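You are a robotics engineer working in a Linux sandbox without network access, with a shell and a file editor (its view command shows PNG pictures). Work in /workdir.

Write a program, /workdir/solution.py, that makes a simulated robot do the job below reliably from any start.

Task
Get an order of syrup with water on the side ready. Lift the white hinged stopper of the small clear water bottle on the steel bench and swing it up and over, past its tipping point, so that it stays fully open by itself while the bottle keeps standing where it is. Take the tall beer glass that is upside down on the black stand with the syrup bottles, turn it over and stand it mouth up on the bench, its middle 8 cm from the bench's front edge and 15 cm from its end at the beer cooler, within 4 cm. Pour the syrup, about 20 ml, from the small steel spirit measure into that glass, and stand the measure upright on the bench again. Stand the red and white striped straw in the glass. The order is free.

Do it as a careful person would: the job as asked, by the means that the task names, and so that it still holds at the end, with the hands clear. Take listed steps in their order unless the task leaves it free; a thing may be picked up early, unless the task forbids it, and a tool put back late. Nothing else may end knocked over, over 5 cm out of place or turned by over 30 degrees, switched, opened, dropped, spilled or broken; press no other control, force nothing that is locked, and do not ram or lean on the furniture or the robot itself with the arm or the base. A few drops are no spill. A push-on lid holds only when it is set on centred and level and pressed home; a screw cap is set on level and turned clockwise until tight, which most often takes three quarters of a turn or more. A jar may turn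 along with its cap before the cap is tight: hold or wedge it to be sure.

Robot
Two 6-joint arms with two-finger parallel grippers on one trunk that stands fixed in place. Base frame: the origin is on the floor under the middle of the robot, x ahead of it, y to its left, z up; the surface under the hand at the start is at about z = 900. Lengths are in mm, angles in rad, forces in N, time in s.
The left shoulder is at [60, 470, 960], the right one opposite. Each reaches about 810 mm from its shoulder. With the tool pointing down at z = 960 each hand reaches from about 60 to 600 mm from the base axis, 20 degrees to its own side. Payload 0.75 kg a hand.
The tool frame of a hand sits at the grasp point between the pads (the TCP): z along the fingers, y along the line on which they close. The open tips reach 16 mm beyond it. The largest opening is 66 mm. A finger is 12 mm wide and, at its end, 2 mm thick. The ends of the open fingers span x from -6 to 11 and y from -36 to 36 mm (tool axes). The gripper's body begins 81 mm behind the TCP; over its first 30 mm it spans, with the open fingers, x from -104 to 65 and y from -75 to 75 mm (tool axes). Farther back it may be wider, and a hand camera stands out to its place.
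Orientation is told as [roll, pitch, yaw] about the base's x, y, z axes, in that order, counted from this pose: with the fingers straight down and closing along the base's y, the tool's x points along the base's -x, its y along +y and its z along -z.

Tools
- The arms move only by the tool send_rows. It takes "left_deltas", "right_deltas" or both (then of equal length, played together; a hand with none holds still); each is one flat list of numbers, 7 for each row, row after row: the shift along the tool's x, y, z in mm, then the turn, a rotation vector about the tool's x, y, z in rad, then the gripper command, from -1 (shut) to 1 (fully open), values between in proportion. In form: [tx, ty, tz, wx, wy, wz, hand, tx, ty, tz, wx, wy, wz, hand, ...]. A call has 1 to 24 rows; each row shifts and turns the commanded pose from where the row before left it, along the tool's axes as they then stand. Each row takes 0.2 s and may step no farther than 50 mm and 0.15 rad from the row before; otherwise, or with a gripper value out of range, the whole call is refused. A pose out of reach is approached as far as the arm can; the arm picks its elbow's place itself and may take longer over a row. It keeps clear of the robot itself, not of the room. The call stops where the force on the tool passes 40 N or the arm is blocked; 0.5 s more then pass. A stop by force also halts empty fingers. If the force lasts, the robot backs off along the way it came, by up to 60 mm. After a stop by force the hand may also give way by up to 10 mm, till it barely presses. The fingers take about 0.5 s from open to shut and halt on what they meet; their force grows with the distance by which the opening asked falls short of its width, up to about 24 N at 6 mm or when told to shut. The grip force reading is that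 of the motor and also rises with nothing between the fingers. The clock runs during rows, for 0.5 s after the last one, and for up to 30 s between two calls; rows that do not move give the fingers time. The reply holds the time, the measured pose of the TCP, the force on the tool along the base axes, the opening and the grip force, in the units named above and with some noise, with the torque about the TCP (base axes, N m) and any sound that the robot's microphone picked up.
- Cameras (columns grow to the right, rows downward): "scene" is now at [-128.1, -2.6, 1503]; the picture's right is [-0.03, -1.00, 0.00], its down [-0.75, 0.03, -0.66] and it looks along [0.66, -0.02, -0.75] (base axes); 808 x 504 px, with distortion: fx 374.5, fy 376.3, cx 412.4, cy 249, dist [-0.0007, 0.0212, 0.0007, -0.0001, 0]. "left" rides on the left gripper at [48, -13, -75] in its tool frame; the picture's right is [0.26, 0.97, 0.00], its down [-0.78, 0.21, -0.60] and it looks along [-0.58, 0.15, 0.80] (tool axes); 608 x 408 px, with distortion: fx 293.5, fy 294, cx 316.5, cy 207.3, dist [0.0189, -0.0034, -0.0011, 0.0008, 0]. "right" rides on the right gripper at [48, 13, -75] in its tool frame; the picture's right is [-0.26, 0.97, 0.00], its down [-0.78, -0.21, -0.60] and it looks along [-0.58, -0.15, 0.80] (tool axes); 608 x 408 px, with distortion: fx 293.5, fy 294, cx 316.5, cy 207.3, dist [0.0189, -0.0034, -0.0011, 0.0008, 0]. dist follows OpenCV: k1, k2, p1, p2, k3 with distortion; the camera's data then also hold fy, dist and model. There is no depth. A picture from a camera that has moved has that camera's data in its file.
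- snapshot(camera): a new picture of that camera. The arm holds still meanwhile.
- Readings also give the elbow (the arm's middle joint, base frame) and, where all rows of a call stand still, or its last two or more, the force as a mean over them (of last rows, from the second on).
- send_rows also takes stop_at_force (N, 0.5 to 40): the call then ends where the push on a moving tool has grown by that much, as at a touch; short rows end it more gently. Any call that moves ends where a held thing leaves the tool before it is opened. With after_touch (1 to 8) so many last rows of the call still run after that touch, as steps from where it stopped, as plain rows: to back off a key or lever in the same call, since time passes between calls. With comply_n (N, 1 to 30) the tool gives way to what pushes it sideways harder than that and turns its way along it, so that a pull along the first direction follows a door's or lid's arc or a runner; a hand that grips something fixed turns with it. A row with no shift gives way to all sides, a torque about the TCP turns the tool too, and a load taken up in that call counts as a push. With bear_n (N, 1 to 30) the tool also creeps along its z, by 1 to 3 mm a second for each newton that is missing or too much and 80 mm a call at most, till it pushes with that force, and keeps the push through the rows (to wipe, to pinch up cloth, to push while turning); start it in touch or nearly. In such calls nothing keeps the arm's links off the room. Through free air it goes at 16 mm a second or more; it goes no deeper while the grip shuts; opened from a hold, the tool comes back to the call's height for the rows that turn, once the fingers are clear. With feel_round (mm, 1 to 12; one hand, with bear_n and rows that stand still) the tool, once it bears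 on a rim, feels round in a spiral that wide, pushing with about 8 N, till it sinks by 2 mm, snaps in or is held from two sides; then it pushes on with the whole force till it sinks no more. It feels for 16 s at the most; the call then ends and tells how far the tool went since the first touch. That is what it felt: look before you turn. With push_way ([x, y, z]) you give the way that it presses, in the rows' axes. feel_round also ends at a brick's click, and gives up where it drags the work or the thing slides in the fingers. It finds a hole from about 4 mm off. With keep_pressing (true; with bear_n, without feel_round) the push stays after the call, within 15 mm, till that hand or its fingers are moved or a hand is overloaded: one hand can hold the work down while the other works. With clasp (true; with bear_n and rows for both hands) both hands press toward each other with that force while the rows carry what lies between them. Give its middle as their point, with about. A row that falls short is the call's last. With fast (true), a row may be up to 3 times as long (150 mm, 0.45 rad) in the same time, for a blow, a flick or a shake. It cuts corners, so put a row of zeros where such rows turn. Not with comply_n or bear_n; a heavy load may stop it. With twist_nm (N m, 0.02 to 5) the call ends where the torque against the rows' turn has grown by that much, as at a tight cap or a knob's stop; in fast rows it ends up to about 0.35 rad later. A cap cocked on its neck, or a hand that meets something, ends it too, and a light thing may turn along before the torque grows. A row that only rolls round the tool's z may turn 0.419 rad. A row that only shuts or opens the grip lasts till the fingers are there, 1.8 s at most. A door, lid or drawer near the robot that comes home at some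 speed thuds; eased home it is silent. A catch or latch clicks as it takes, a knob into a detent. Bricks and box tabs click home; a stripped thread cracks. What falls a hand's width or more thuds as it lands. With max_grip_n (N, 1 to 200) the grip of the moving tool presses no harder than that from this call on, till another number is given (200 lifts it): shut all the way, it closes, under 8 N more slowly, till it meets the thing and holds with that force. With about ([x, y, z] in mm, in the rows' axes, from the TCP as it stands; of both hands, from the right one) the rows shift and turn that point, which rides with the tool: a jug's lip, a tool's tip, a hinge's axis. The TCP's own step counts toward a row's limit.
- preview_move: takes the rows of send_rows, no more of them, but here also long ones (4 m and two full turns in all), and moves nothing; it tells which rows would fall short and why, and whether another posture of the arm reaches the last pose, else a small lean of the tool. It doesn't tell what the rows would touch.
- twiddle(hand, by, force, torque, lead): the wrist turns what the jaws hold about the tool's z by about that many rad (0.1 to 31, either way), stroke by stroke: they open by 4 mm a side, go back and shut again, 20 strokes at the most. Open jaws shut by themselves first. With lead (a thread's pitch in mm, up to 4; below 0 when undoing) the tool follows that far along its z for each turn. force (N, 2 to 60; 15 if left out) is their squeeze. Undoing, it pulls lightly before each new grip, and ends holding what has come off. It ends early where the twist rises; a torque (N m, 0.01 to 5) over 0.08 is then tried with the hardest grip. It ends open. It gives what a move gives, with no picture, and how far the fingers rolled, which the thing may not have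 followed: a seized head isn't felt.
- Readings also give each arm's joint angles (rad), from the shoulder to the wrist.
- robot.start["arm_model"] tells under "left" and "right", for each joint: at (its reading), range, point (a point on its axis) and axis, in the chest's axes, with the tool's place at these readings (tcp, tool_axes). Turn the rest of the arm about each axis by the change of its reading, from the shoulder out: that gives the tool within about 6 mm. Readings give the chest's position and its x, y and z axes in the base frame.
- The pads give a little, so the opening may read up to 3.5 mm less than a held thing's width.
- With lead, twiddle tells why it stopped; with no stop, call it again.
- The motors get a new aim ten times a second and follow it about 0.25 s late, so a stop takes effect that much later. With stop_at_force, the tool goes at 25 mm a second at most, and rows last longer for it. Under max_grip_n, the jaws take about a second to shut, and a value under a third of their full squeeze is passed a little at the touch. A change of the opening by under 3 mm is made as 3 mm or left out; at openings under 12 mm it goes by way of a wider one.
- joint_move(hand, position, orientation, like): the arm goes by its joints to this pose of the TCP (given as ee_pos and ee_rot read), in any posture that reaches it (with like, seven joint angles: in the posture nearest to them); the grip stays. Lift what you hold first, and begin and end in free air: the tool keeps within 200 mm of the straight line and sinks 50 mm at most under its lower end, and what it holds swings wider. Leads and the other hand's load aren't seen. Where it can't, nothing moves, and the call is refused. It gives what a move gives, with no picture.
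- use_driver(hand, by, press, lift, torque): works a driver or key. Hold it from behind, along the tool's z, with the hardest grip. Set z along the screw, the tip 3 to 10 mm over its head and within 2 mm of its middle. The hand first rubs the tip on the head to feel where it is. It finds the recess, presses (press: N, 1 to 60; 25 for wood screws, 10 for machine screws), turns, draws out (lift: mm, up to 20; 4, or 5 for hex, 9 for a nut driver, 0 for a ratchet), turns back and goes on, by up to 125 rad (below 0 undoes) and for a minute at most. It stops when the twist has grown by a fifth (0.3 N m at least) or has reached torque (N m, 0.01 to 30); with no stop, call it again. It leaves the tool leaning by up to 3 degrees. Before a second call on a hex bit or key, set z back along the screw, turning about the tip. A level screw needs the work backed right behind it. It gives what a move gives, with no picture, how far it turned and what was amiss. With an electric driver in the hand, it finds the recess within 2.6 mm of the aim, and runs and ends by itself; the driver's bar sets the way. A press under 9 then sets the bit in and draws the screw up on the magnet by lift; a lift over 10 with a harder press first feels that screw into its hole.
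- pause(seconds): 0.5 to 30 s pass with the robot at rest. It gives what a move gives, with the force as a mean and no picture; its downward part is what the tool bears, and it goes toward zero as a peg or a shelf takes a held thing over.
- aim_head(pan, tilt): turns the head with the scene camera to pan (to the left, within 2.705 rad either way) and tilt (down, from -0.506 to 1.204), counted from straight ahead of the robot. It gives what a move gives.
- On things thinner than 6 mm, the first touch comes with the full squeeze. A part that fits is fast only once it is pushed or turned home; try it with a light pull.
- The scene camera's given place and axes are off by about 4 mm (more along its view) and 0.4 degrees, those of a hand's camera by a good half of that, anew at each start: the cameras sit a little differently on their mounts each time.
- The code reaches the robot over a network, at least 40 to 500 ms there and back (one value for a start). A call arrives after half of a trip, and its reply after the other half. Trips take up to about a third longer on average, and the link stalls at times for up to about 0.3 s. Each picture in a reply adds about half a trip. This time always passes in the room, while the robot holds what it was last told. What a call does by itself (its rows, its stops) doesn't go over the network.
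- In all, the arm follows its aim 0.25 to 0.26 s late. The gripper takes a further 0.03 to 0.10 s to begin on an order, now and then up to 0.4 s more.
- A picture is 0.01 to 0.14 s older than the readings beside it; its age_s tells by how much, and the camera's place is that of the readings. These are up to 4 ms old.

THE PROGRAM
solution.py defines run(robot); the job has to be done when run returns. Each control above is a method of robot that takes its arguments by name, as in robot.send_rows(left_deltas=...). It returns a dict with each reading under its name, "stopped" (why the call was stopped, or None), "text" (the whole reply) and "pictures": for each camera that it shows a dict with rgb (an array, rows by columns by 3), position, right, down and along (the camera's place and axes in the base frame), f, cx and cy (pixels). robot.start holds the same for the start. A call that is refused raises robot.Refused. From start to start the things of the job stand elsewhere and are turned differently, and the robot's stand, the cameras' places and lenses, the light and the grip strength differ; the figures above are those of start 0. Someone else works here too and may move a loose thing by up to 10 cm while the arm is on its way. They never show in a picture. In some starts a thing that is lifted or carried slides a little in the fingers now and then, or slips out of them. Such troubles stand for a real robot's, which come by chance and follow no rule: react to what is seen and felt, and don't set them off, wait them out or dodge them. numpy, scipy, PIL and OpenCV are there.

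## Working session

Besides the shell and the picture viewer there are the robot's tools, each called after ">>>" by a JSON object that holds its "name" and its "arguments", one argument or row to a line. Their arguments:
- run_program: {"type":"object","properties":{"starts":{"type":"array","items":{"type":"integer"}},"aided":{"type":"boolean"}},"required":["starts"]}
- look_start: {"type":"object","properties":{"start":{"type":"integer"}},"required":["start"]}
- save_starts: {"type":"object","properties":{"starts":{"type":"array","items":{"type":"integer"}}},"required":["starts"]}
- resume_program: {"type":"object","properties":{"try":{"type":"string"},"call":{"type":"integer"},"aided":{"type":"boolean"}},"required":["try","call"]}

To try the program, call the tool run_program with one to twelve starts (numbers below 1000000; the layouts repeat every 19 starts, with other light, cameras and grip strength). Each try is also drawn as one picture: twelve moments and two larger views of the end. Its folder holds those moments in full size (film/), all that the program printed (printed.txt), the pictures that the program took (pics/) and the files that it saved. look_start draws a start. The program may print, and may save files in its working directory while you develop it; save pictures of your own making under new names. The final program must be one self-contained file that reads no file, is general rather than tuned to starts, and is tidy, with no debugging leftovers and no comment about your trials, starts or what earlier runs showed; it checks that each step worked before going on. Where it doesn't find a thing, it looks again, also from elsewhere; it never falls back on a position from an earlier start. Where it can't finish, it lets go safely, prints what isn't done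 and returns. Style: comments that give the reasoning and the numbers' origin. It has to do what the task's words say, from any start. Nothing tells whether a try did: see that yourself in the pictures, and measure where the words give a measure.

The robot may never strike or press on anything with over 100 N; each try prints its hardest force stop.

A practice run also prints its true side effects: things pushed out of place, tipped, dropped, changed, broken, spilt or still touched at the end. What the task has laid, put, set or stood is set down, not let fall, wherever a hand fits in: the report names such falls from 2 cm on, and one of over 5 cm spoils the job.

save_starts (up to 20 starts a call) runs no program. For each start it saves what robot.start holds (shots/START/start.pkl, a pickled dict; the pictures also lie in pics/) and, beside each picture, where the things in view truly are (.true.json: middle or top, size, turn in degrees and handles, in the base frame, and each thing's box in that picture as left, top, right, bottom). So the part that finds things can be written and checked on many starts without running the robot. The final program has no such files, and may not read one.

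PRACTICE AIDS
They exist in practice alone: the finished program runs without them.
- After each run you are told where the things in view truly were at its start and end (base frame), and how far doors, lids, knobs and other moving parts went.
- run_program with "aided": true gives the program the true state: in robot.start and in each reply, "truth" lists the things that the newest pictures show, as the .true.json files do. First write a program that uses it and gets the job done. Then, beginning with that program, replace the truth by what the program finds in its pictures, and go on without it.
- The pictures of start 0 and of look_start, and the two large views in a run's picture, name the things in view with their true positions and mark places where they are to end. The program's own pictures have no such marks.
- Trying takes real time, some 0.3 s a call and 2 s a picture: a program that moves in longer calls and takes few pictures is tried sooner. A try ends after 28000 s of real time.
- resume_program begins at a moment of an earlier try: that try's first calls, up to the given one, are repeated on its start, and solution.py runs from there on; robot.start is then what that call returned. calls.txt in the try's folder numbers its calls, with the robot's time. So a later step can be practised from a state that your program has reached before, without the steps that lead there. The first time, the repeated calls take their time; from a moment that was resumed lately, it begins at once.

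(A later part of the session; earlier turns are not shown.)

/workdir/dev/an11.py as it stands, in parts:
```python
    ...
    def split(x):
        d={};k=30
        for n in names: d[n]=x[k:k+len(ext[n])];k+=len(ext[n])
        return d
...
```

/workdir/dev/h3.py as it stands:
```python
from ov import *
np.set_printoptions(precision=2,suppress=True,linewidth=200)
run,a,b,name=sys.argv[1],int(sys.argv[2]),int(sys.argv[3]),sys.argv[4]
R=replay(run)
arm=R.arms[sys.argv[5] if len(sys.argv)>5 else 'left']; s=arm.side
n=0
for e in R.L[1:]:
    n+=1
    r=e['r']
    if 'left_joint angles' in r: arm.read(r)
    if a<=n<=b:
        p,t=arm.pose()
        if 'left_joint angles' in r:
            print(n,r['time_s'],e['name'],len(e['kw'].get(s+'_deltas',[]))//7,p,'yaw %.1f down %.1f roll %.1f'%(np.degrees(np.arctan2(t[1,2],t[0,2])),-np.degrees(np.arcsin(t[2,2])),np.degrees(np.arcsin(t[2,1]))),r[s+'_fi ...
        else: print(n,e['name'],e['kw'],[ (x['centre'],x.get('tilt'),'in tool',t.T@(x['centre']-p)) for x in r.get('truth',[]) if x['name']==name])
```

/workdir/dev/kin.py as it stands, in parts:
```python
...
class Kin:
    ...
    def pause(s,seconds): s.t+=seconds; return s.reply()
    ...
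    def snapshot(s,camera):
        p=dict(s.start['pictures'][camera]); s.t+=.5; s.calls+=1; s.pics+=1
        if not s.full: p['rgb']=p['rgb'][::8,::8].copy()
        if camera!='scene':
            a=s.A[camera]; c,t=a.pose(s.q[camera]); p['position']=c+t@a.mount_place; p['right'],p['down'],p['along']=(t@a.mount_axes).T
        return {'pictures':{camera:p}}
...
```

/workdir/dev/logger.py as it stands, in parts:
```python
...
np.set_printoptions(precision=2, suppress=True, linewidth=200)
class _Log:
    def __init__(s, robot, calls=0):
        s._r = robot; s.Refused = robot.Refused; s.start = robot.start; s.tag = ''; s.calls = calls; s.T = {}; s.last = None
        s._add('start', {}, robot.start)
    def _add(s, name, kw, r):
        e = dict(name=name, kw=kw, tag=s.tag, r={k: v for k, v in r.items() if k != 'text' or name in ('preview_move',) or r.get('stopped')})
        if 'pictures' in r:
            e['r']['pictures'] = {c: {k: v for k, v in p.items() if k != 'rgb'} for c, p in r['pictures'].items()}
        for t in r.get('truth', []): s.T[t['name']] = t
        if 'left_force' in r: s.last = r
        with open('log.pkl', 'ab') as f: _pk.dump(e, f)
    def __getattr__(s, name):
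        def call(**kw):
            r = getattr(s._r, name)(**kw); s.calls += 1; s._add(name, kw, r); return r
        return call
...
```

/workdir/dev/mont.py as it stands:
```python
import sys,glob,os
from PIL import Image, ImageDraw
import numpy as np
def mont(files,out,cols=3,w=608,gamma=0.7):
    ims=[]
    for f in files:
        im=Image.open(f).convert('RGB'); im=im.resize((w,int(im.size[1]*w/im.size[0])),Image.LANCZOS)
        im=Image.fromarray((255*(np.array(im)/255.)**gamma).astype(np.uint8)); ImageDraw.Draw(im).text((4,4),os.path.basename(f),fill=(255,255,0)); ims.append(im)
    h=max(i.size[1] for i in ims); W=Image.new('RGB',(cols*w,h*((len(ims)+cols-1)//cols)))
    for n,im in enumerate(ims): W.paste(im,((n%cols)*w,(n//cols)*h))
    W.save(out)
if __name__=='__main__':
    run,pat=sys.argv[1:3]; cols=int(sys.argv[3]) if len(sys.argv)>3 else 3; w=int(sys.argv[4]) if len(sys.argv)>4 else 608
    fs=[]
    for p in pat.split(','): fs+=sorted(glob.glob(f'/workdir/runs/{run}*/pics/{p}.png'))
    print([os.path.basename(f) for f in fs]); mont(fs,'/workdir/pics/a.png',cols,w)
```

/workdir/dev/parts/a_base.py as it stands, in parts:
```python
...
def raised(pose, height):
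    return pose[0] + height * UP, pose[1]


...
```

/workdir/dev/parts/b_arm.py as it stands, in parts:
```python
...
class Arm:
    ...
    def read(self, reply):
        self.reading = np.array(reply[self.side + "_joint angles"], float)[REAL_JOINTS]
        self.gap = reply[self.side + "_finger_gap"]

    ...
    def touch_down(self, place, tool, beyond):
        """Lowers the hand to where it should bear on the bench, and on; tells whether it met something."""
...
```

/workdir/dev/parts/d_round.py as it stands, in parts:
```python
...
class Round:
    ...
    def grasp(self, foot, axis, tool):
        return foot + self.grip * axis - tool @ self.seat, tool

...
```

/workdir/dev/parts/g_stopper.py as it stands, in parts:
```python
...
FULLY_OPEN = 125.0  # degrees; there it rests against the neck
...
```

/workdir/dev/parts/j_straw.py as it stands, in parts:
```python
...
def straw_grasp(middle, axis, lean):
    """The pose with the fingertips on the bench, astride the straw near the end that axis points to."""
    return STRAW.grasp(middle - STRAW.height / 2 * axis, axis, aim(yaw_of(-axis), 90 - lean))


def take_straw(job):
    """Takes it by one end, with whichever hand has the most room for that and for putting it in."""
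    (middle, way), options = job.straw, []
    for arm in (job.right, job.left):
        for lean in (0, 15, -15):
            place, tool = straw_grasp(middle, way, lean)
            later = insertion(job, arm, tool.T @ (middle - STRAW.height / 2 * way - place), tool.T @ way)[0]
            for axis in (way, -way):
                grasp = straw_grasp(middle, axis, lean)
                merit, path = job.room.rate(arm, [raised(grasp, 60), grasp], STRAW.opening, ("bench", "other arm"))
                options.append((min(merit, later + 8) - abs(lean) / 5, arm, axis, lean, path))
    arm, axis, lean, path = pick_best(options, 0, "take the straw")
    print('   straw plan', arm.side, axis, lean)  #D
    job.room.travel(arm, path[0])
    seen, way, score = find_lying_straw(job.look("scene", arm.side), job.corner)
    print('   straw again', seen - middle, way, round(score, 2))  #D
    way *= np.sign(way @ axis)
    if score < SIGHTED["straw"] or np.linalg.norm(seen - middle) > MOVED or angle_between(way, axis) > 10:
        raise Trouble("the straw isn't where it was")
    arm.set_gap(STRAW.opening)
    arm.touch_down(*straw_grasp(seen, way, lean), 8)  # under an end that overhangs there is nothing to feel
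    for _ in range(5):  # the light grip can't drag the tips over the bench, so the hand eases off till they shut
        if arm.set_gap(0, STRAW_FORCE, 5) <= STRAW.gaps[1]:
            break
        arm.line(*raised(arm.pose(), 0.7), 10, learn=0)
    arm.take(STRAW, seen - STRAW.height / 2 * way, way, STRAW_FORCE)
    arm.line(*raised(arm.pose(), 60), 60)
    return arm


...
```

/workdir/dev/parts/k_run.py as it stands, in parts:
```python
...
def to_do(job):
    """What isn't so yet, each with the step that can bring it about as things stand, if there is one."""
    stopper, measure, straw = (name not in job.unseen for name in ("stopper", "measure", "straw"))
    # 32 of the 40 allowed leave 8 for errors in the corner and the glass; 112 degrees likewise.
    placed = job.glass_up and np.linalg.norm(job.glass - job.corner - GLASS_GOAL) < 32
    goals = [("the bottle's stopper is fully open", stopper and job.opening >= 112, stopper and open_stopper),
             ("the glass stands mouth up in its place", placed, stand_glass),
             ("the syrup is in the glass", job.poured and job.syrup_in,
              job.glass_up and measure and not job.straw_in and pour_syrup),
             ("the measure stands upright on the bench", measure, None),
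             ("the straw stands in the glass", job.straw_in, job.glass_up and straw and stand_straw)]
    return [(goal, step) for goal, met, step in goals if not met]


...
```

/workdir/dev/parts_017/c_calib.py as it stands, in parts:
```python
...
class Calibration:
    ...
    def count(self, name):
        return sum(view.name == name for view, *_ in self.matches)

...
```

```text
   touch 4.0 4.05 [ 1.07 -1.28  0.05] [-13.5, 4.7, 6.8]
      in hand measure [-0.45 -0.67 -0.71  1.84] 0.32 0.21
   down True [186.04 -85.96  -0.05] 1.252146508816946
      travel left 3 30.0 need 22
   see stopper 0.62
   see measure 0.54
   see glass 0.48
   see straw 0.69
   state 126.0 [ 445.2  -22.2 1109. ] [-1.   -0.03  0.  ] [445.1 199.5 900. ] [339.4 135.4 900. ] True (array([ 333.4 , -142.04,  903.  ]), array([-0.99,  0.12,  0.  ])) False True set()
   shade 1.02 standing straw 0.08
saved at call 176
STEP stand_straw 381.0
   plan take the straw merit 27.0
   straw plan right [-0.99  0.12  0.  ] 15
      travel right 1 30.0 need 30
   straw again [1.34 0.29 0.  ] [-0.99  0.12  0.  ] 0.77
   touch 0.0 1.02 [ 1.02 -0.71  1.02] [1.0, 2.1, 5.9]
   touch 4.0 4.18 [1.07 0.1  0.18] [-0.6, -1.5, 12.8]
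   plan put the straw in merit 24.0
      travel right 2 30.0 need 28
   plan look at [ 339.  135. 1090.] merit 29.7
      travel left 1 30.0 need 30
   watch [-2.67 -1.55  1.13] 1.5097253929872165 0.81 [310.0, 119.0, 1189.0]
   check glass [ 0.8 -1.2  0. ] 0.35 0.35
   watch [-1.08 -0.64 -2.32] 0.045361251438675615 0.69 [342.0, 137.0, 1012.0]
      travel left 1 30.0 need 30
      travel right 3 30.0 need 17
   see stopper 0.63
   see measure 0.53
   see glass 0.46
   state 126.0 [ 445.2  -22.2 1109. ] [-1.   -0.03  0.  ] [445.5 198.7 900. ] [339. 135. 900.] True None True True set()
   shade 1.06 standing straw 0.77
saved at call 211
The order is ready.

start 113: the program ran to its end; ended at 410 s after 181 calls; force stops 0; side effects: none; picture: runs/020_start113/film.png
truly, at the start (base frame, mm): swing stopper middle [548.0, -20.0, 1143.0], turned to 0.0 degrees (shut 0.0, open 125.0); tall beer glass middle [638.0, 451.0, 979.0], turned 75.0 degrees; steel work bench top [720.0, -460.0, 900.0], turned -90.0 degrees; spirit measure middle [592.0, 154.0, 944.0], turned -38.0 degrees; paper straw middle [420.0, -104.0, 903.0], turned 174.0 degrees; black steel stand middle [834.0, 620.0, 450.0], turned -90.0 degrees; faceted tumbler middle [496.0, 601.0, 1021.0], turned -80.0 degrees; water flow lever middle [535.0, 563.0, 1274.0], turned to 80.0 degrees (shut 0.0, open 90.0); chilled water tap handle middle [503.0, 598.0, 1339.0], turned to 0.0 degrees (shut 0.0, open 48.0); beer flow lever middle [535.0, 648.0, 1274.0], turned to 80.0 degrees (shut 0.0, open 90.0); paper towel middle [519.0, 638.0, 971.0], its own corners [[446.0, 775.0, 973.0], [446.0, 519.0, 947.0], [592.0, 512.0, 950.0], [592.0, 775.0, 974.0]], 96% lying open; drip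 tray grid middle [519.0, 651.0, 970.0], turned -90.0 degrees; syrup bottle cap middle [716.0, 431.0, 1206.0], turned -48.0 degrees; bar spoon middle [635.0, -360.0, 904.0], turned -90.0 degrees; peach syrup bottle middle [716.0, 431.0, 1058.0], turned -48.0 degrees; braided beer hose middle [502.0, 512.0, 768.0]
truly, at the end (base frame, mm): swing stopper middle [530.0, -15.0, 1088.0], turned to 125.0 degrees (shut 0.0, open 125.0); tall beer glass middle [440.0, 138.0, 979.0], turned 4.0 degrees; spirit measure middle [548.0, 202.0, 944.0], turned -49.0 degrees; paper straw middle [437.0, 128.0, 1010.0], turned -104.0 degrees; black steel stand middle [834.0, 620.0, 450.0], turned -90.0 degrees; small water bottle middle [557.0, -17.0, 1023.0], turned -94.0 degrees; syrup bottle cap middle [716.0, 431.0, 1206.0], turned -48.0 degrees; card reader cancel key middle [655.0, 206.0, 925.0], slid to -0.0 (shut 0.0, open 2.0); card reader zero key middle [657.0, 190.0, 925.0], slid to -0.0 (shut 0.0, open 2.0); card reader seven key middle [671.0, 208.0, 928.0], slid to -0.0 (shut 0.0, open 2.0); chilled water tap handle middle [503.0, 598.0, 1339.0], turned to 0.0 degrees (shut 0.0, open 48.0); card reader enter key middle [659.0, 173.0, 925.0], slid to -0.0 (shut 0.0, open 2.0); card reader eight key middle [673.0, 192.0, 928.0], slid to -0.0 (shut 0.0, open 2.0); peach syrup bottle middle [716.0, 431.0, 1058.0], turned -48.0 degrees; card reader four key middle [687.0, 211.0, 931.0], slid to -0.0 (shut 0.0, open 2.0); faceted tumbler middle [496.0, 601.0, 1021.0], turned -80.0 degrees
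truly, parts that move: swing stopper turns from 0 (shut) to 125 (open) degrees: 0 at the start, 0 to 125 on the way, 125 at the end; water flow lever turns from 0 (shut) to 90 (open) degrees: 80 at the start, 80 to 80 on the way, 80 at the end; chilled water tap handle turns from 0 (shut) to 48 (open) degrees: 0 at the start, 0 to 0 on the way, 0 at the end; beer flow lever turns from 0 (shut) to 90 (open) degrees: 80 at the start, 80 to 80 on the way, 80 at the end; card reader cancel key slides from 0 (shut) to 2 (open) mm: -0 at the start, -0 to -0 on the way, -0 at the end; card reader enter key slides from 0 (shut) to 2 (open) mm: -0 at the start, -0 to -0 on the way, -0 at the end; card reader seven key slides from 0 (shut) to 2 (open) mm: -0 at the start, -0 to -0 on the way, -0 at the end; card reader four key slides from 0 (shut) to 2 (open) mm: -0 at the start, -0 to -0 on the way, -0 at the end
  shade -0.00 standing straw 0.08
saved at call 104
STEP pour_syrup 242.9
   plan take the measure merit 15.1
      travel left 3 30.0 need 19
      spot measure [([-2.0, 2.0, -0.0], 0.49), ([-2.0, 2.0, -0.0], 0.49), ([-2.0, 2.0, -0.0], 0.49), ([-2.0, 2.0, -0.0], 0.49)]
      spot measure [([-2.0, 1.0, -1.0], 0.47), ([-2.0, 1.0, -1.0], 0.47), ([-2.0, 1.0, -1.0], 0.47), ([-2.0, 1.0, -1.0], 0.47)]
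   took measure 22.1 [-0.39  0.23  0.04]
      in hand measure [-0.87 -0.05  1.56  0.43] 0.37 0.16
   plan pour merit 14.7
   pour -50 -45
   check glass [ 0.  -0.3  0. ] 0.37 0.37
      in hand measure [-0.11  0.    0.09  1.04] 0.35 0.33
      in hand measure [ 0.19 -0.13  0.07 -1.7 ] 0.36 0.32
      in hand measure [-0.14 -0.04 -0.17  2.17] 0.35 0.29
   plan stand the measure on the bench merit 21.8
   stand at [185. -85.   0.] -59.99999999999999
      in hand measure [ 0.1   0.28  0.28 -1.43] 0.41 0.39
   touch 0.0 0.05 [-0.67  1.74  0.05] [-12.8, 1.7, 4.6]
   touch 4.0 4.13 [0.98 0.2  0.13] [-10.2, 3.6, 8.2]
      in hand measure [-0.03  0.05  0.14  2.15] 0.4 0.31
   down True [184.86 -84.27  -0.79] 0.6379848971847903
      travel left 3 30.0 need 25
   see stopper 0.63
   see measure 0.49
   see glass 0.46
   see straw 0.69
   state 126.0 [ 556.3   -9.5 1109. ] [-1.   -0.07  0.  ] [547.3 205.7 900. ] [440.4 141.6 900. ] True (array([ 422.17, -101.71,  903.  ]), array([-0.99,  0.11,  0.  ])) False True set()
   shade 1.02 standing straw 0.06
saved at call 149
STEP stand_straw 339.3
   plan take the straw merit 27.0
   straw plan right [-0.99  0.11  0.  ] 15
      travel right 1 30.0 need 30
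   straw again [ 2.54 -0.29  0.  ] [-0.99  0.1   0.  ] 0.78
   touch 0.0 -1.25 [ 0.13 -0.18 -1.25] [0.1, 0.0, 6.0]
   touch 4.0 -0.56 [-0.2   1.25 -4.56] [0.4, 2.0, 5.6]
   touch 8.0 -0.69 [ 0.01  0.7  -8.69] [1.1, 0.7, 5.3]
   plan put the straw in merit 20.9
      travel right 3 30.0 need 28
   plan look at [ 440.  142. 1090.] merit 28.4
      travel left 1 30.0 need 30
   watch [ 0.28  0.95 -1.04] 0.6061855716619754 0.89 [429.0, 108.0, 1189.0]
   check glass [ 0.4 -1.5  0. ] 0.46 0.46
   watch [0.2  0.67 3.8 ] 0.30588046938513913 0.77 [440.0, 141.0, 1016.0]
      travel left 1 30.0 need 30
      travel right 1 30.0 need 8
   see stopper 0.62
   see measure 0.51
   see glass 0.47
   state 126.0 [ 556.3   -9.5 1109. ] [-1.   -0.07  0.  ] [546.9 205.7 900. ] [440.4 141.3 900. ] True None True True set()
   shade 1.05 standing straw 0.85
saved at call 181
The order is ready.

start 114: the program ran to its end; ended at 481 s after 227 calls; force stops 0; side effects: none; picture: runs/020_start114/film.png
truly, at the start (base frame, mm): swing stopper middle [448.0, -70.0, 1143.0], turned to 0.0 degrees (shut 0.0, open 125.0); tall beer glass middle [538.0, 401.0, 979.0], turned 75.0 degrees; steel work bench top [620.0, -510.0, 900.0], turned -90.0 degrees; spirit measure middle [501.0, 23.0, 944.0], turned -48.0 degrees; paper straw middle [313.0, -32.0, 903.0], turned -31.0 degrees; black steel stand middle [733.0, 570.0, 450.0], turned -90.0 degrees; water flow lever middle [435.0, 513.0, 1274.0], turned to 80.0 degrees (shut 0.0, open 90.0); faceted tumbler middle [396.0, 551.0, 1021.0], turned -80.0 degrees; chilled water tap handle middle [403.0, 548.0, 1339.0], turned to 0.0 degrees (shut 0.0, open 48.0); paper towel middle [419.0, 588.0, 971.0], its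 own corners [[346.0, 725.0, 973.0], [346.0, 469.0, 947.0], [492.0, 462.0, 950.0], [492.0, 725.0, 974.0]], 96% lying open; drip tray grid middle [419.0, 601.0, 970.0], turned -90.0 degrees; beer tap handle middle [403.0, 633.0, 1345.0], turned to 0.0 degrees (shut 0.0, open 48.0); syrup bottle cap middle [616.0, 381.0, 1206.0], turned -48.0 degrees; bar spoon middle [535.0, -410.0, 904.0], turned -90.0 degrees; peach syrup bottle middle [616.0, 381.0, 1058.0], turned -48.0 degrees; braided beer hose middle [402.0, 462.0, 768.0]
truly, at the end (base frame, mm): swing stopper middle [422.0, -68.0, 1090.0], turned to 120.8 degrees (shut 0.0, open 125.0); tall beer glass middle [341.0, 87.0, 979.0], turned -9.0 degrees; spirit measure middle [445.0, 152.0, 944.0], turned -28.0 degrees; paper straw middle [333.0, 80.0, 1010.0], turned 44.0 degrees; black steel stand middle [733.0, 570.0, 450.0], turned -90.0 degrees; small water bottle middle [450.0, -70.0, 1023.0], turned -93.0 degrees; syrup bottle cap middle [616.0, 381.0, 1206.0], turned -48.0 degrees; card reader cancel key middle [555.0, 156.0, 925.0], slid to -0.0 (shut 0.0, open 2.0); card reader zero key middle [557.0, 140.0, 925.0], slid to -0.0 (shut 0.0, open 2.0); card reader seven key middle [571.0, 158.0, 928.0], slid to -0.0 (shut 0.0, open 2.0); card reader enter key middle [559.0, 123.0, 925.0], slid to -0.0 (shut 0.0, open 2.0); card reader eight key middle [573.0, 142.0, 928.0], slid to -0.0 (shut 0.0, open 2.0); chilled water tap handle middle [403.0, 548.0, 1339.0], turned to 0.0 degrees (shut 0.0, open 48.0); card reader four key middle [587.0, 161.0, 931.0], slid to -0.0 (shut 0.0, open 2.0); peach syrup bottle middle [616.0, 381.0, 1058.0], turned -48.0 degrees; card reader nine key middle [576.0,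 126.0, 928.0], slid to -0.0 (shut 0.0, open 2.0)
truly, parts that move: swing stopper turns from 0 (shut) to 125 (open) degrees: 0 at the start, 0 to 120.8 on the way, 120.8 at the end; water flow lever turns from 0 (shut) to 90 (open) degrees: 80 at the start, 80 to 80 on the way, 80 at the end; chilled water tap handle turns from 0 (shut) to 48 (open) degrees: 0 at the start, 0 to 0 on the way, 0 at the end; beer tap handle turns from 0 (shut) to 48 (open) degrees: 0 at the start, 0 to 0 on the way, 0 at the end; card reader cancel key slides from 0 (shut) to 2 (open) mm: -0 at the start, -0 to -0 on the way, -0 at the end; top drawer slides from 0 (shut) to 475 (open) mm: 0 at the start, 0 to 0 on the way, 0 at the end; card reader zero key slides from 0 (shut) to 2 (open) mm: -0 at the start, -0 to -0 on the way, -0 at the end; card reader enter key slides from 0 (shut) to 2 (open) mm: -0 at the start, -0 to -0 on the way, -0 at the end
e measure on the bench merit 21.4
   stand at [184.7 -86.4   0. ] -89.94824266343109
      in hand measure [-0.01  0.22 -0.12  0.31] 0.4 0.38
   touch 0.0 1.21 [-0.05 -0.75  1.21] [-8.6, 0.8, 6.0]
   touch 4.0 5.13 [ 0.57 -0.98  1.13] [-6.1, 2.5, 8.4]
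      in hand measure [ 0.01  0.16  0.28 -0.21] 0.41 0.38
   down True [185.36 -85.38  -0.05] 0.18181696293118235
      travel left 3 30.0 need 26
   see stopper 0.55
   see measure 0.56
   see glass 0.46
   see straw 0.81
   state 122.0 [ 449.   -67.3 1109. ] [-0.99 -0.1   0.  ] [446.7 149.  900. ] [343.6  84.1 900. ] True (array([313.67, -35.02, 903.  ]), array([-0.85,  0.52,  0.  ])) False True set()
   shade 1.03 standing straw 0.06
saved at call 165
STEP stand_straw 363.2
   plan take the straw merit 18.8
   straw plan left [-0.85  0.52  0.  ] 15
      travel left 3 30.0 need 18
   straw again [-0.25  0.73  0.  ] [-0.85  0.52  0.  ] 0.76
   touch 0.0 0.53 [-1.44  0.24  0.53] [1.0, -1.6, 5.6]
   touch 4.0 1.75 [-1.31 -0.71 -2.25] [1.8, -4.4, 6.6]
   touch 8.0 1.61 [-1.35 -1.3  -6.39] [0.4, -3.7, 8.2]
Breaking off stand_straw: the fingers shut to 0.0 mm, so not on the straw.
      travel left 3 30.0 need 30
   see stopper 0.56
   see measure 0.54
   see glass 0.47
   see straw 0.79
   state 122.0 [ 449.   -67.3 1109. ] [-0.99 -0.1   0.  ] [447.1 149.4 900. ] [343.6  84.1 900. ] True (array([294.36, -24.17, 903.  ]), array([-0.85,  0.52,  0.  ])) False True set()
   shade 1.06 standing straw 0.05
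saved at call 189
STEP stand_straw 405.1
   plan take the straw merit 27.0
   straw plan right [-0.85  0.52  0.  ] 15
      travel right 1 30.0 need 30
   straw again [-1.54  0.73  0.  ] [-0.85  0.52  0.  ] 0.76
   touch 0.0 1.23 [0.65 0.65 1.23] [0.1, 2.5, 6.2]
   touch 4.0 0.14 [ 0.42  0.   -3.86] [2.2, 4.4, 5.6]
   touch 8.0 0.43 [-0.69  0.01 -7.57] [0.8, 3.9, 5.5]
   plan put the straw in merit 22.4
      travel right 3 30.0 need 28
   plan look at [ 344.   84. 1090.] merit 29.5
      travel left 1 30.0 need 30
   watch [0.58 0.42 4.78] 1.4949353477755944 0.83 [317.0, 65.0, 1187.0]
   check glass [ 0.  -0.7  0. ] 0.51 0.51
   watch [-0.52 -0.39 -3.74] 0.5092711154166083 0.69 [344.0, 91.0, 1012.0]
      travel left 1 30.0 need 30
      travel right 3 30.0 need 6
   see stopper 0.55
   see measure 0.57
   see glass 0.45
   state 124.0 [ 449.   -67.3 1109. ] [-0.99 -0.1   0.  ] [446.7 149.4 900. ] [343.2  84.1 900. ] True None True True set()
   shade 1.11 standing straw 0.82
saved at call 227
The order is ready.
```

```bash
cd /workdir/dev
cat > sm.py <<'EOF'
import sys,glob,re
for d in sorted(glob.glob(f'/workdir/runs/{sys.argv[1]}*')):
    L=open(d+'/printed.txt').read().splitlines(); out=[]
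    for l in L:
        if l.startswith(('Breaking','Giving','Not done','Traceback')): out.append(l[:110])
        m=re.match(r'\s+in hand (\w+) \[(.*)\] (\S+) (\S+)',l)
        if m:
            v=[float(x) for x in m[2].split()]
            if abs(v[0])>6 or abs(v[2])>6 or abs(v[3])>4.5 or float(m[3])<.22: out.append('%s(%.0f,%.0f,%.0f°)%s/%s'%(m[1][0],v[0],v[2],v[3],m[3],m[4]))
        m=re.match(r'\s+watch \[(.*?)\] (\S+) (\S+)',l)
        if m and (float(m[2])>3 or float(m[3])<.6): out.append('straw %.0f° %s'%(float(m[2]),m[3]))
        m=re.match(r'\s+first look \[(.*?)\] (\S+)',l)
        if m: out.append('fl'+m[2])
        m=re.match(r'\s+took glass (\S+)',l)
        if m: out.append('gap'+m[1])
    sc={}
    for l in L:
        m=re.match(r'\s+see (\w+) (\S+)',l)
        if m: sc.setdefault(m[1],[]).append(float(m[2]))
    print(d.split('/')[-1],' '.join('%s%.2f'%(k[:2]+k[-1],min(v)) for k,v in sc.items()),'|',' '.join(out))
EOF
python3 sm.py 020; grep -v -e match -e travel ../runs/020_start114/printed.txt | head -20 | cut -c1-200; python3 h3.py 020_start114 36 64 'swing stopper' right | grep -v match | cut -c1-150;  python3 h3.py 020_start114 166 189 'paper straw' | grep -v match | cut -c1-150
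```

```text
020_start0 str0.69 mee0.44 stw0.90 gls0.40 | fl0.58 gap49.6 straw 9° 0.88
020_start100 str0.71 mee0.53 stw0.69 gls0.40 | fl0.57 gap49.3 g(-7,3,-2°)0.38/0.34
020_start107 str0.68 mee0.51 stw0.68 gls0.37 | fl0.52 gap49.6 g(-8,4,1°)0.5/0.38
020_start108 str0.68 mee0.43 stw0.74 gls0.34 | fl0.58 gap50.2 g(-6,5,-1°)0.37/0.3 m(-0,2,5°)0.33/0.31 m(2,1,5°)0.3/0.03
020_start109 str0.68 mee0.43 stw0.67 gls0.40 | fl0.58 gap49.0 m(0,4,-5°)0.32/0.27
020_start110 str0.72 mee0.48 stw0.78 gls0.42 | fl0.58 gap49.6
020_start111 str0.68 mee0.50 stw0.58 gls0.45 | fl0.58 gap49.0
020_start112 str0.62 mee0.53 stw0.69 gls0.38 | fl0.56 gap49.6 m(4,-1,5°)0.38/-0.02
020_start113 str0.61 mee0.45 stw0.69 gls0.42 | fl0.6 gap48.5
020_start114 str0.53 mee0.49 stw0.79 gls0.42 | fl0.56 gap49.4 Breaking off stand_straw: the fingers shut to 0.0 mm, so not on the straw.
map [248. 228. 900.] [ 434.2  -74.  1109. ] 0.7 [-1.  0.  0.] [483.   17.1 900. ] [ 516.  388. 1058.]
map [262. 235. 900.] [ 451.6  -74.9 1109. ] 0.51 [-0.99 -0.1   0.  ] [501.5  19.2 900. ] [ 540.5  396.5 1058. ]
   see stopper 0.75
   see measure 0.49
   see straw 0.87
   state 0.0 [ 450.9  -74.5 1109. ] [-0.99 -0.1   0.  ] [501.1  19.3 900. ] [ 540.5  396.5 1058. ] False (array([313.66, -35.  , 903.  ]), array([-0.85,  0.52,  0.  ])) False False set()
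saved at call 37
STEP open_stopper 95.4
   plan push the stopper merit 30.0
   plan hold the bottle merit 28.0
   hinge [-1.5  0.8  0. ] 0.76
   hinge [-0.4  0.4  0. ] 0.76
   see stopper 0.55
   see measure 0.51
   see straw 0.86
   state 122.0 [ 449.   -67.3 1109. ] [-0.99 -0.1   0.  ] [501.1  19.3 900. ] [ 540.5  396.5 1058. ] False (array([314.28, -35.4 , 903.  ]), array([-0.85,  0.52,  0.  ])) False False set()
saved at call 67
STEP stand_glass 160.4
   freedom 0.0
   plan take the measure merit 6.4
36 snapshot {'camera': 'left'} [([448.0, -70.0, 1143.0], None, 'in tool', array([-159.51, -119.6 ,  144.63]))]
37 snapshot {'camera': 'right'} [([448.0, -70.0, 1143.0], None, 'in tool', array([-159.51, -119.6 ,  144.63]))]
38 103.4 send_rows 0 [ 258.13 -225.56 1146.41] yaw 67.9 down 47.9 roll -0.1 66.0 0.0 [-3.4, -1.4, -1.5] None
39 104.4 send_rows 0 [ 258.13 -225.56 1146.41] yaw 67.9 down 47.9 roll -0.1 66.0 0.1 [-4.2, -1.0, -1.6] None
40 109.9 send_rows 24 [ 365.13 -141.53 1185.23] yaw 96.0 down 27.2 roll 42.9 66.0 0.1 [-11.7, -5.2, -7.5] None
41 113.5 send_rows 15 [ 474.82 -147.53 1203.81] yaw 98.4 down 3.4 roll -16.8 66.0 0.0 [-19.6, -4.0, -6.4] None
42 114.6 send_rows 3 [ 498.2  -145.76 1148.7 ] yaw 95.8 down 0.3 roll -24.8 66.0 0.1 [1.5, 0.0, 4.9] None
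43 snapshot {'camera': 'scene'} [([448.0, -70.0, 1143.0], None, 'in tool', array([-22.45, -36.14,  80.5 ]))]
44 snapshot {'camera': 'right'} [([448.0, -70.0, 1143.0], None, 'in tool', array([-22.45, -36.14,  80.5 ]))]
45 116.1 send_rows 0 [ 498.29 -145.75 1147.6 ] yaw 95.8 down 0.3 roll -25.0 66.0 0.0 [1.9, 0.0, 5.6] None
46 snapshot {'camera': 'scene'} [([448.0, -70.0, 1143.0], None, 'in tool', array([-21.69, -36.62,  80.48]))]
47 snapshot {'camera': 'right'} [([448.0, -70.0, 1143.0], None, 'in tool', array([-21.69, -36.62,  80.48]))]
48 119.0 send_rows 0 [ 499.18 -146.56 1145.94] yaw 95.7 down 0.3 roll -25.2 66.0 0.0 [-1.7, -1.1, 3.6] None
49 119.9 send_rows 0 [ 499.18 -146.56 1145.94] yaw 95.7 down 0.3 roll -25.2 66.0 0.0 [-1.2, -0.4, 4.1] None
50 122.3 send_rows 0 [ 499.06 -146.6  1145.29] yaw 95.7 down 0.3 roll -25.3 66.0 0.0 [-2.2, -0.3, 3.2] None
51 123.5 send_rows 1 [ 499.54 -146.47 1144.93] yaw 95.7 down 0.3 roll -25.4 0.0 22.6 [-14.3, -2.8, -0.9] None
52 124.6 send_rows 3 [ 491.19 -114.85 1147.43] yaw 96.2 down -0.2 roll -25.0 0.0 22.2 [-17.2, -6.8, -2.6] None
53 126.8 send_rows 8 [ 488.06  -74.76 1147.93] yaw 96.2 down -0.0 roll -24.9 0.0 22.1 [-17.9, -8.6, -3.4] None
54 128.4 send_rows 5 [ 478.55  -77.03 1154.38] yaw 95.5 down 0.2 roll -10.4 0.0 21.6 [20.7, 7.2, 0.8] None
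55 134.0 send_rows 24 [ 417.9   -81.54 1153.3 ] yaw 96.2 down -0.1 roll 55.1 0.0 22.0 [14.9, 6.7, -1.8] None
56 135.6 send_rows 0 [ 417.5   -81.72 1154.1 ] yaw 96.2 down -0.1 roll 55.2 0.0 22.1 [12.7, 6.5, -1.9] None
57 138.5 send_rows 0 [ 417.07  -81.88 1153.51] yaw 96.2 down 0.0 roll 55.2 0.0 22.0 [12.8, 5.6, -1.5] None
58 143.9 send_rows 24 [ 395.81  -83.64 1092.41] yaw 96.5 down -0.0 roll 50.7 0.0 21.6 [-1.9, 0.1, 4.7] None
59 145.5 send_rows 5 [ 396.3   -86.28 1107.5 ] yaw 96.0 down 0.2 roll 67.4 0.0 22.1 [8.5, 3.5, -6.7] None
60 148.1 send_rows 10 [ 403.97 -163.46 1106.48] yaw 96.1 down -0.0 roll 68.8 0.0 22.2 [15.5, 5.8, -3.5] None
61 149.8 send_rows 4 [ 403.41 -164.37 1106.37] yaw 96.1 down 0.1 roll 68.8 65.8 0.0 [11.8, 4.4, -3.7] None
62 155.2 send_rows 0 [ 403.13 -164.45 1106.48] yaw 96.1 down 0.1 roll 68.8 65.8 0.1 [8.3, 2.9, -3.6] None
63 156.2 send_rows 0 [ 402.85 -164.53 1107.31] yaw 96.1 down 0.1 roll 68.7 65.8 0.1 [9.3, 2.8, -3.8] None
64 160.4 send_rows 17 [ 255.33 -224.89 1144.16] yaw 68.1 down 47.9 roll -0.3 65.8 0.1 [7.7, 6.9, 6.3] None
166 370.1 send_rows 5 [ 317.03  191.87 1148.42] yaw -80.1 down 72.7 roll -6.5 65.8 0.0 [-5.0, 5.0, -2.2] None
167 372.9 send_rows 11 [ 278.56   16.94 1092.38] yaw -53.0 down 64.2 roll -4.3 65.8 0.2 [-5.1, 12.7, -5.7] None
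168 374.4 send_rows 5 [245.14   5.78 975.38] yaw -30.4 down 75.1 roll 0.3 65.8 0.1 [1.5, -4.7, 6.4] None
169 snapshot {'camera': 'scene'} [([313.0, -32.0, 903.0], 0, 'in tool', array([-56.47,   2.73,  89.87]))]
170 snapshot {'camera': 'left'} [([313.0, -32.0, 903.0], 0, 'in tool', array([-56.47,   2.73,  89.87]))]
171 376.1 send_rows 1 [245.43   5.97 974.85] yaw -30.1 down 75.1 roll 0.3 29.9 0.1 [2.3, -2.4, 6.8] None
172 378.1 send_rows 7 [248.77   9.4  929.46] yaw -31.1 down 75.2 roll 0.1 29.9 0.0 [0.4, -4.4, 6.7] None
173 379.1 send_rows 2 [246.73   6.86 929.81] yaw -31.1 down 75.0 roll 0.1 29.9 0.1 [-6.1, 17.9, -3.5] None
174 380.2 send_rows 3 [245.31   6.85 924.18] yaw -31.8 down 74.9 roll -0.0 29.9 0.1 [1.9, -2.9, 6.9] None
175 381.6 send_rows 4 [244.76   7.39 916.88] yaw -31.9 down 75.1 roll -0.0 29.9 0.0 [1.0, -1.6, 5.6] None
176 382.8 send_rows 3 [244.89   6.44 914.09] yaw -32.3 down 75.0 roll -0.1 29.9 0.0 [1.8, -4.4, 6.6] None
177 383.9 send_rows 3 [244.84   5.84 909.95] yaw -32.7 down 75.0 roll -0.2 29.9 0.1 [0.4, -3.7, 8.2] None
178 390.3 send_rows 5 [246.18   7.14 907.62] yaw -31.9 down 74.9 roll -0.1 0.0 0.1 [-1.2, 1.6, 3.6] None
179 391.9 send_rows 5 [245.67   7.64 906.92] yaw -31.9 down 75.1 roll -0.1 0.0 0.3 [-1.7, 1.3, 1.9] None
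180 394.6 send_rows 11 [228.25  16.67 973.43] yaw -33.6 down 75.5 roll -0.6 0.0 0.2 [0.3, 2.5, -10.0] None
181 396.4 send_rows 4 [227.34  15.85 977.07] yaw -33.5 down 75.2 roll -0.5 66.0 0.0 [-0.5, 2.4, -8.3] None
182 397.7 send_rows 0 [227.48  15.37 977.74] yaw -33.8 down 75.1 roll -0.6 66.0 0.1 [-0.4, 2.4, -7.7] None
183 399.1 send_rows 0 [227.38  15.9  977.92] yaw -33.4 down 75.3 roll -0.4 66.0 0.1 [-1.0, 5.0, -8.3] None
184 401.0 send_rows 6 [ 229.37   25.84 1106.11] yaw -82.1 down 64.5 roll -15.8 66.0 0.0 [-2.0, -0.2, -9.6] None
185 403.8 send_rows 11 [ 307.01  183.69 1186.15] yaw -77.2 down 66.4 roll -6.4 66.0 0.0 [1.7, -2.4, -6.4] None
186 405.1 send_rows 4 [ 320.18  224.93 1180.53] yaw -70.4 down 68.1 roll -0.1 66.0 0.1 [12.6, -9.2, 11.7] None
187 snapshot {'camera': 'scene'} [([294.0, -21.0, 903.0], 67, 'in tool', array([-102.8 , -107.44,  340.71]))]
188 snapshot {'camera': 'left'} [([294.0, -21.0, 903.0], 67, 'in tool', array([-102.8 , -107.44,  340.71]))]
189 snapshot {'camera': 'right'} [([294.0, -21.0, 903.0], 67, 'in tool', array([-102.8 , -107.44,  340.71]))]
```

```bash
cd /workdir; sed -n '172,184p' runs/020_start114/calls.txt | cut -c1-150; cat > solution.py <<'EOF'
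def run(robot):
    for c in ("left","right","scene"):
        r=robot.snapshot(camera=c)
        print([t for t in r.get('truth',[]) if t['name']=='paper straw'])
    r=robot.pause(seconds=0.5); print(r['left_finger_gap'],r['left_grasp_force'],r['left_ee_pos'])
EOF
```

```text
172 378.1 s send_rows
173 379.1 s send_rows
174 380.2 s send_rows
175 381.6 s send_rows
176 382.8 s send_rows
177 383.9 s send_rows
178 390.3 s send_rows
179 391.9 s send_rows
180 394.6 s send_rows
181 396.4 s send_rows
182 397.7 s send_rows
183 399.1 s send_rows
184 401.0 s send_rows
```

>>> {"name": "resume_program", "arguments": {
  "try": "020_start114",
  "call": 178,
  "aided": true
}}

```text
start 114: the program ran to its end; ended at 392 s after 4 calls; force stops 0; side effects: straw is still touched; picture: runs/021_start114/film.png
truly, at the start (base frame, mm): swing stopper middle [448.0, -70.0, 1143.0], turned to 0.0 degrees (shut 0.0, open 125.0); tall beer glass middle [538.0, 401.0, 979.0], turned 75.0 degrees; steel work bench top [620.0, -510.0, 900.0], turned -90.0 degrees; spirit measure middle [501.0, 23.0, 944.0], turned -48.0 degrees; paper straw middle [313.0, -32.0, 903.0], turned -31.0 degrees; black steel stand middle [733.0, 570.0, 450.0], turned -90.0 degrees; water flow lever middle [435.0, 513.0, 1274.0], turned to 80.0 degrees (shut 0.0, open 90.0); faceted tumbler middle [396.0, 551.0, 1021.0], turned -80.0 degrees; chilled water tap handle middle [403.0, 548.0, 1339.0], turned to 0.0 degrees (shut 0.0, open 48.0); paper towel middle [419.0, 588.0, 971.0], its own corners [[346.0, 725.0, 973.0], [346.0, 469.0, 947.0], [492.0, 462.0, 950.0], [492.0, 725.0, 974.0]], 96% lying open; drip tray grid middle [419.0, 601.0, 970.0], turned -90.0 degrees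; beer tap handle middle [403.0, 633.0, 1345.0], turned to 0.0 degrees (shut 0.0, open 48.0); syrup bottle cap middle [616.0, 381.0, 1206.0], turned -48.0 degrees; bar spoon middle [535.0, -410.0, 904.0], turned -90.0 degrees; peach syrup bottle middle [616.0, 381.0, 1058.0], turned -48.0 degrees; braided beer hose middle [402.0, 462.0, 768.0]
truly, at the end (base frame, mm): swing stopper middle [422.0, -68.0, 1090.0], turned to 120.8 degrees (shut 0.0, open 125.0); tall beer glass middle [341.0, 87.0, 979.0], turned -9.0 degrees; spirit measure middle [445.0, 152.0, 944.0], turned -28.0 degrees; paper straw middle [319.0, -36.0, 916.0], turned -32.0 degrees; black steel stand middle [733.0, 570.0, 450.0], turned -90.0 degrees; small water bottle middle [450.0, -70.0, 1023.0], turned -93.0 degrees; card reader enter key middle [559.0, 123.0, 925.0], slid to -0.0 (shut 0.0, open 2.0); card reader zero key middle [557.0, 140.0, 925.0], slid to -0.0 (shut 0.0, open 2.0); card reader cancel key middle [555.0, 156.0, 925.0], slid to -0.0 (shut 0.0, open 2.0); faceted tumbler middle [590.0, 20.0, 949.0], turned -90.0 degrees; card reader nine key middle [576.0, 126.0, 928.0], slid to -0.0 (shut 0.0, open 2.0); card reader eight key middle [573.0, 142.0, 928.0], slid to -0.0 (shut 0.0, open 2.0); card reader seven key middle [571.0, 158.0, 928.0], slid to -0.0 (shut 0.0, open 2.0); faceted tumbler middle [598.0, -80.0, 949.0], turned -70.0 degrees; card reader six key middle [592.0, 128.0, 931.0], slid to -0.0 (shut 0.0, open 2.0); card reader five key middle [589.0, 144.0, 931.0], slid to -0.0 (shut 0.0, open 2.0)
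truly, parts that move: swing stopper turns from 0 (shut) to 125 (open) degrees: 0 at the start, 0 to 120.8 on the way, 120.8 at the end; water flow lever turns from 0 (shut) to 90 (open) degrees: 80 at the start, 80 to 80 on the way, 80 at the end; chilled water tap handle turns from 0 (shut) to 48 (open) degrees: 0 at the start, 0 to 0 on the way, 0 at the end; beer tap handle turns from 0 (shut) to 48 (open) degrees: 0 at the start, 0 to 0 on the way, 0 at the end; card reader cancel key slides from 0 (shut) to 2 (open) mm: -0 at the start, -0 to -0 on the way, -0 at the end; top drawer slides from 0 (shut) to 475 (open) mm: 0 at the start, 0 to 0 on the way, 0 at the end; card reader zero key slides from 0 (shut) to 2 (open) mm: -0 at the start, -0 to -0 on the way, -0 at the end; card reader enter key slides from 0 (shut) to 2 (open) mm: -0 at the start, -0 to -0 on the way, -0 at the end
[{'name': 'paper straw', 'centre': [319.0, -36.0, 916.0], 'size': [197.0, 6.0, 6.0], 'yaw': -32.0, 'tilt': 57, 'foot_top_z': [899.0, 934.0]}]
[{'name': 'paper straw', 'centre': [319.0, -36.0, 916.0], 'size': [197.0, 6.0, 6.0], 'yaw': -32.0, 'tilt': 57, 'foot_top_z': [899.0, 934.0]}]
[{'name': 'paper straw', 'centre': [319.0, -36.0, 916.0], 'size': [197.0, 6.0, 6.0], 'yaw': -32.0, 'tilt': 57, 'foot_top_z': [899.0, 934.0]}]
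0.0 0.0 [246.9, 18.8, 905.3]
```

```bash
cd /workdir/dev; ls ../runs/021_start114/pics | tail -8; python3 - <<'EOF'
import glob
from mont import mont
fs=sorted(glob.glob('/workdir/runs/021_start114/pics/*.png'))[-3:]
mont(fs,'/workdir/pics/a.png',3,640)
EOF
```

```text
215_left.json
215_left.png
216_right.json
216_right.png
217_scene.json
217_scene.png
```

View /workdir/pics/a.png

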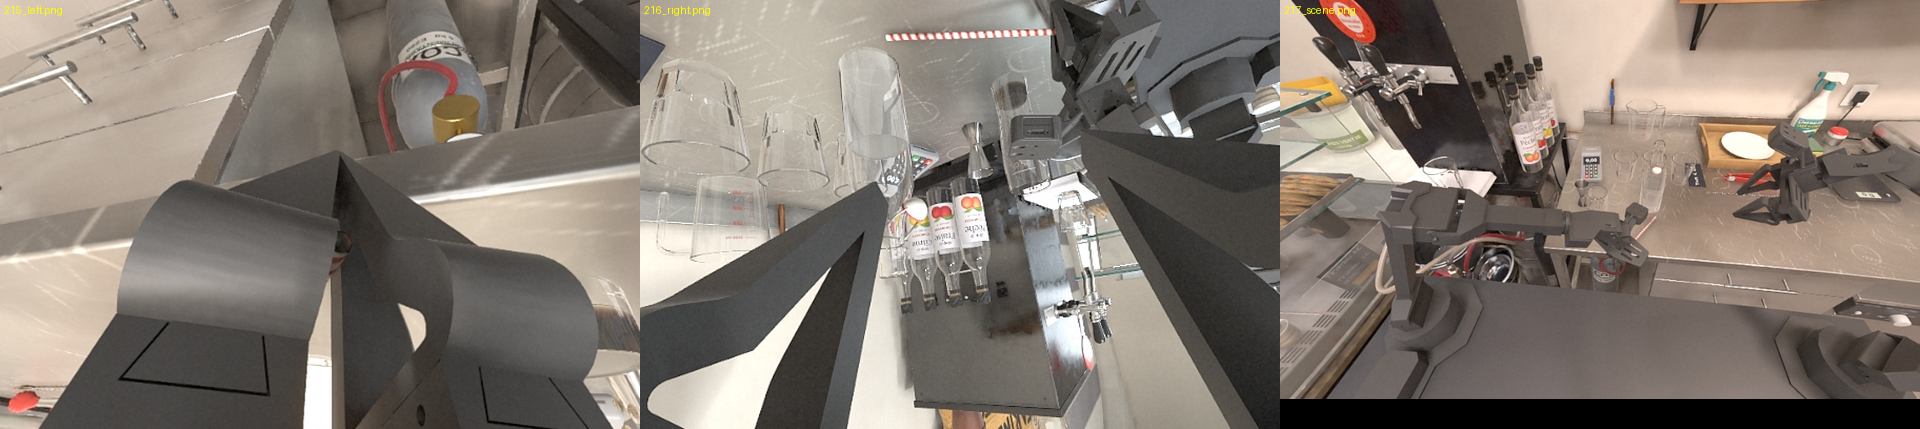

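```bash
cd /workdir/dev; python3 - <<'EOF'
def sub(p,a,b,n=1):
    s=open(p).read(); assert s.count(a)==n,(p,a,s.count(a)); open(p,'w').write(s.replace(a,b))
sub('parts/j_straw.py','''    arm.touch_down(*straw_grasp(seen, way, lean), 8)  # under an end that overhangs there is nothing to feel
''','''    grasp = straw_grasp(seen, way, lean)
    if grasp[0][0] > job.corner[0] + 5 and grasp[0][1] < job.corner[1] - 5:
        arm.touch_down(*grasp, 8)
    else:  # the end overhangs; only the fingertips meet, so any deeper the straw would be squeezed out
        arm.touch_down(*raised(grasp, -2), 0)
''')
sub('parts/k_run.py','''    # 32 of the 40 allowed leave 8 for errors in the corner and the glass; 112 degrees likewise.
''','''    # 32 of the 40 allowed leave 8 for errors in the corner and the glass. The stopper shows to 3 degrees.
''')
sub('parts/k_run.py','job.opening >= 112','job.opening >= FULLY_OPEN - 7')
sub('logger.py','''class _Log:''','''_print = print
def print(*a, **k):
    with open('dbg.txt', 'a') as f: _print(*a, file=f)
    if str(a[0]).startswith(('Break', 'Giving', 'Not done', 'The order')): _print(*a)
class _Log:''')
sub('sm.py',"'/printed.txt'","('/dbg.txt' if glob.glob(d+'/dbg.txt') else '/printed.txt')")
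EOF
cat parts/d_stopper.py; cat build.py; python3 build.py logger.py
```

```text
# The swing stopper, measured in close pictures: the hinge's height over the bench, and the
# distances from the hinge of the dome's centre and of the red seal.
HINGE_HEIGHT, DOME, SEAL, DOME_RADIUS = 209.0, 42.0, 39.3, 13.0
# One half of the shut stopper's wire, from the hinge: toward where it swings, aside, and up.
WIRE = np.array([(0, 20, 33), (0, 22, 0), (14, 18, -14), (30, 0, -24)], float)


def dome_scores(views, hinges, axes):
    """How well a white dome on a red seal shows in the direction of axes from the hinges."""
    angles = np.radians(np.arange(-90, 91, 15))[:, None]
    total = count = 0
    for view in views:
        centres = (hinges + DOME * axes)[:, None]
        sight = unit(centres - view.place)
        aside = unit(cross(sight, axes[:, None]))
        out = np.cos(angles) * cross(aside, sight) + np.sin(angles) * aside
        edge, seen = edge_support(view, centres + DOME_RADIUS * out, cross(sight, out), 0.7)
        lighter = view.sample(view.grey, centres + 10.5 * out) - view.sample(view.grey, centres + 15.5 * out)
        near_side = np.cos(angles) * cross(aside, axes[:, None]) + np.sin(angles) * aside
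        red = view.sample(redness(view), (hinges + SEAL * axes)[:, None] + 13.7 * near_side)
        total += ((edge + np.tanh(lighter / 0.3) + 2 * np.tanh(red / 0.25)) * seen).mean(1) / 4
        count += seen.mean(1)
    return total / np.maximum(count, 0.6 * min(len(views), 4))


def find_hinge(views, places, axis=UP):
    """The hinge among these places, for a stopper that points along axis, and the match's score."""
    return best_place(lambda hinges, _: dome_scores(views, hinges, axis + 0 * hinges), places)


def find_swing(views, hinge):
    """The level direction in which the stopper swings: its wire's lever points that way."""
    shares = np.linspace(0.1, 0.9, 9)[:, None, None]
    points = (WIRE[:-1] + shares * np.diff(WIRE, axis=0)).reshape(-1, 3)
    tangents = np.tile(unit(np.diff(WIRE, axis=0)), (9, 1))
    yaws, scores = np.arange(0, 360, 2.0), 0
    for side in (-1, 1):
        frames = np.array([[heading(yaw), side * heading(yaw + 90), UP] for yaw in yaws])
        for view in views:
            scores += edge_support(view, hinge + points @ frames, tangents @ frames, 1.0)[0].mean(1)
    return heading(yaws[uniform_filter1d(scores, 5, mode="wrap").argmax()])


def swung(swing, angle):
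    """The turn of the stopper at an opening angle in degrees."""
    return turn(cross(UP, swing) * np.radians(angle))


def find_opening(views, hinge, swing):
    """The stopper's opening angle, its hinge and the match's score. The bottle may have crept a little."""
    angles = np.arange(-10, 140, 2.0)
    axes = np.array([swung(swing, angle) @ UP for angle in angles])
    hinges = hinge + level_grid(-9, 10, -6, 7, 1.5, 0.0).reshape(-1, 3)
    # Near the shut position a shift looks like a turn, so the smaller shift is preferred.
    scores = np.array([dome_scores(views, place + 0 * axes, axes) - 0.003 * np.linalg.norm(place - hinge)
                       for place in hinges])
    i, j = np.unravel_index(scores.argmax(), scores.shape)
    return angles[j], hinges[i], scores[i, j]


def find_stopper(views, places, hinge, swing, opening):
    """The same for a bottle that may have been moved to any of these places, shut or as open as before."""
    found = [(angle, *find_hinge(views, places, swung(swing, angle) @ UP)) for angle in {0.0, opening}]
    unmoved = find_opening(views, hinge, swing)
    if unmoved[0] >= 30:  # short of that, its wire pulls it shut
        found.append(unmoved)
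    return max(found, key=lambda match: match[2] + 0.05 * (match is unmoved))
# usage: build.py [--final] [dev-tail.py ...]  -> writes /workdir/solution.py
import glob,sys
args=sys.argv[1:]
src=''.join(open(f).read() for f in sorted(glob.glob('/workdir/dev/parts/*.py')))
if '--final' in args:
    args.remove('--final'); src=''.join(l for l in src.splitlines(True) if not l.rstrip().endswith('#D'))
for f in args: src+='\n\n'+open(f).read()
open('/workdir/solution.py','w').write(src)
compile(src,'solution','exec'); print(len(src.splitlines()),'lines')
1917 lines
```

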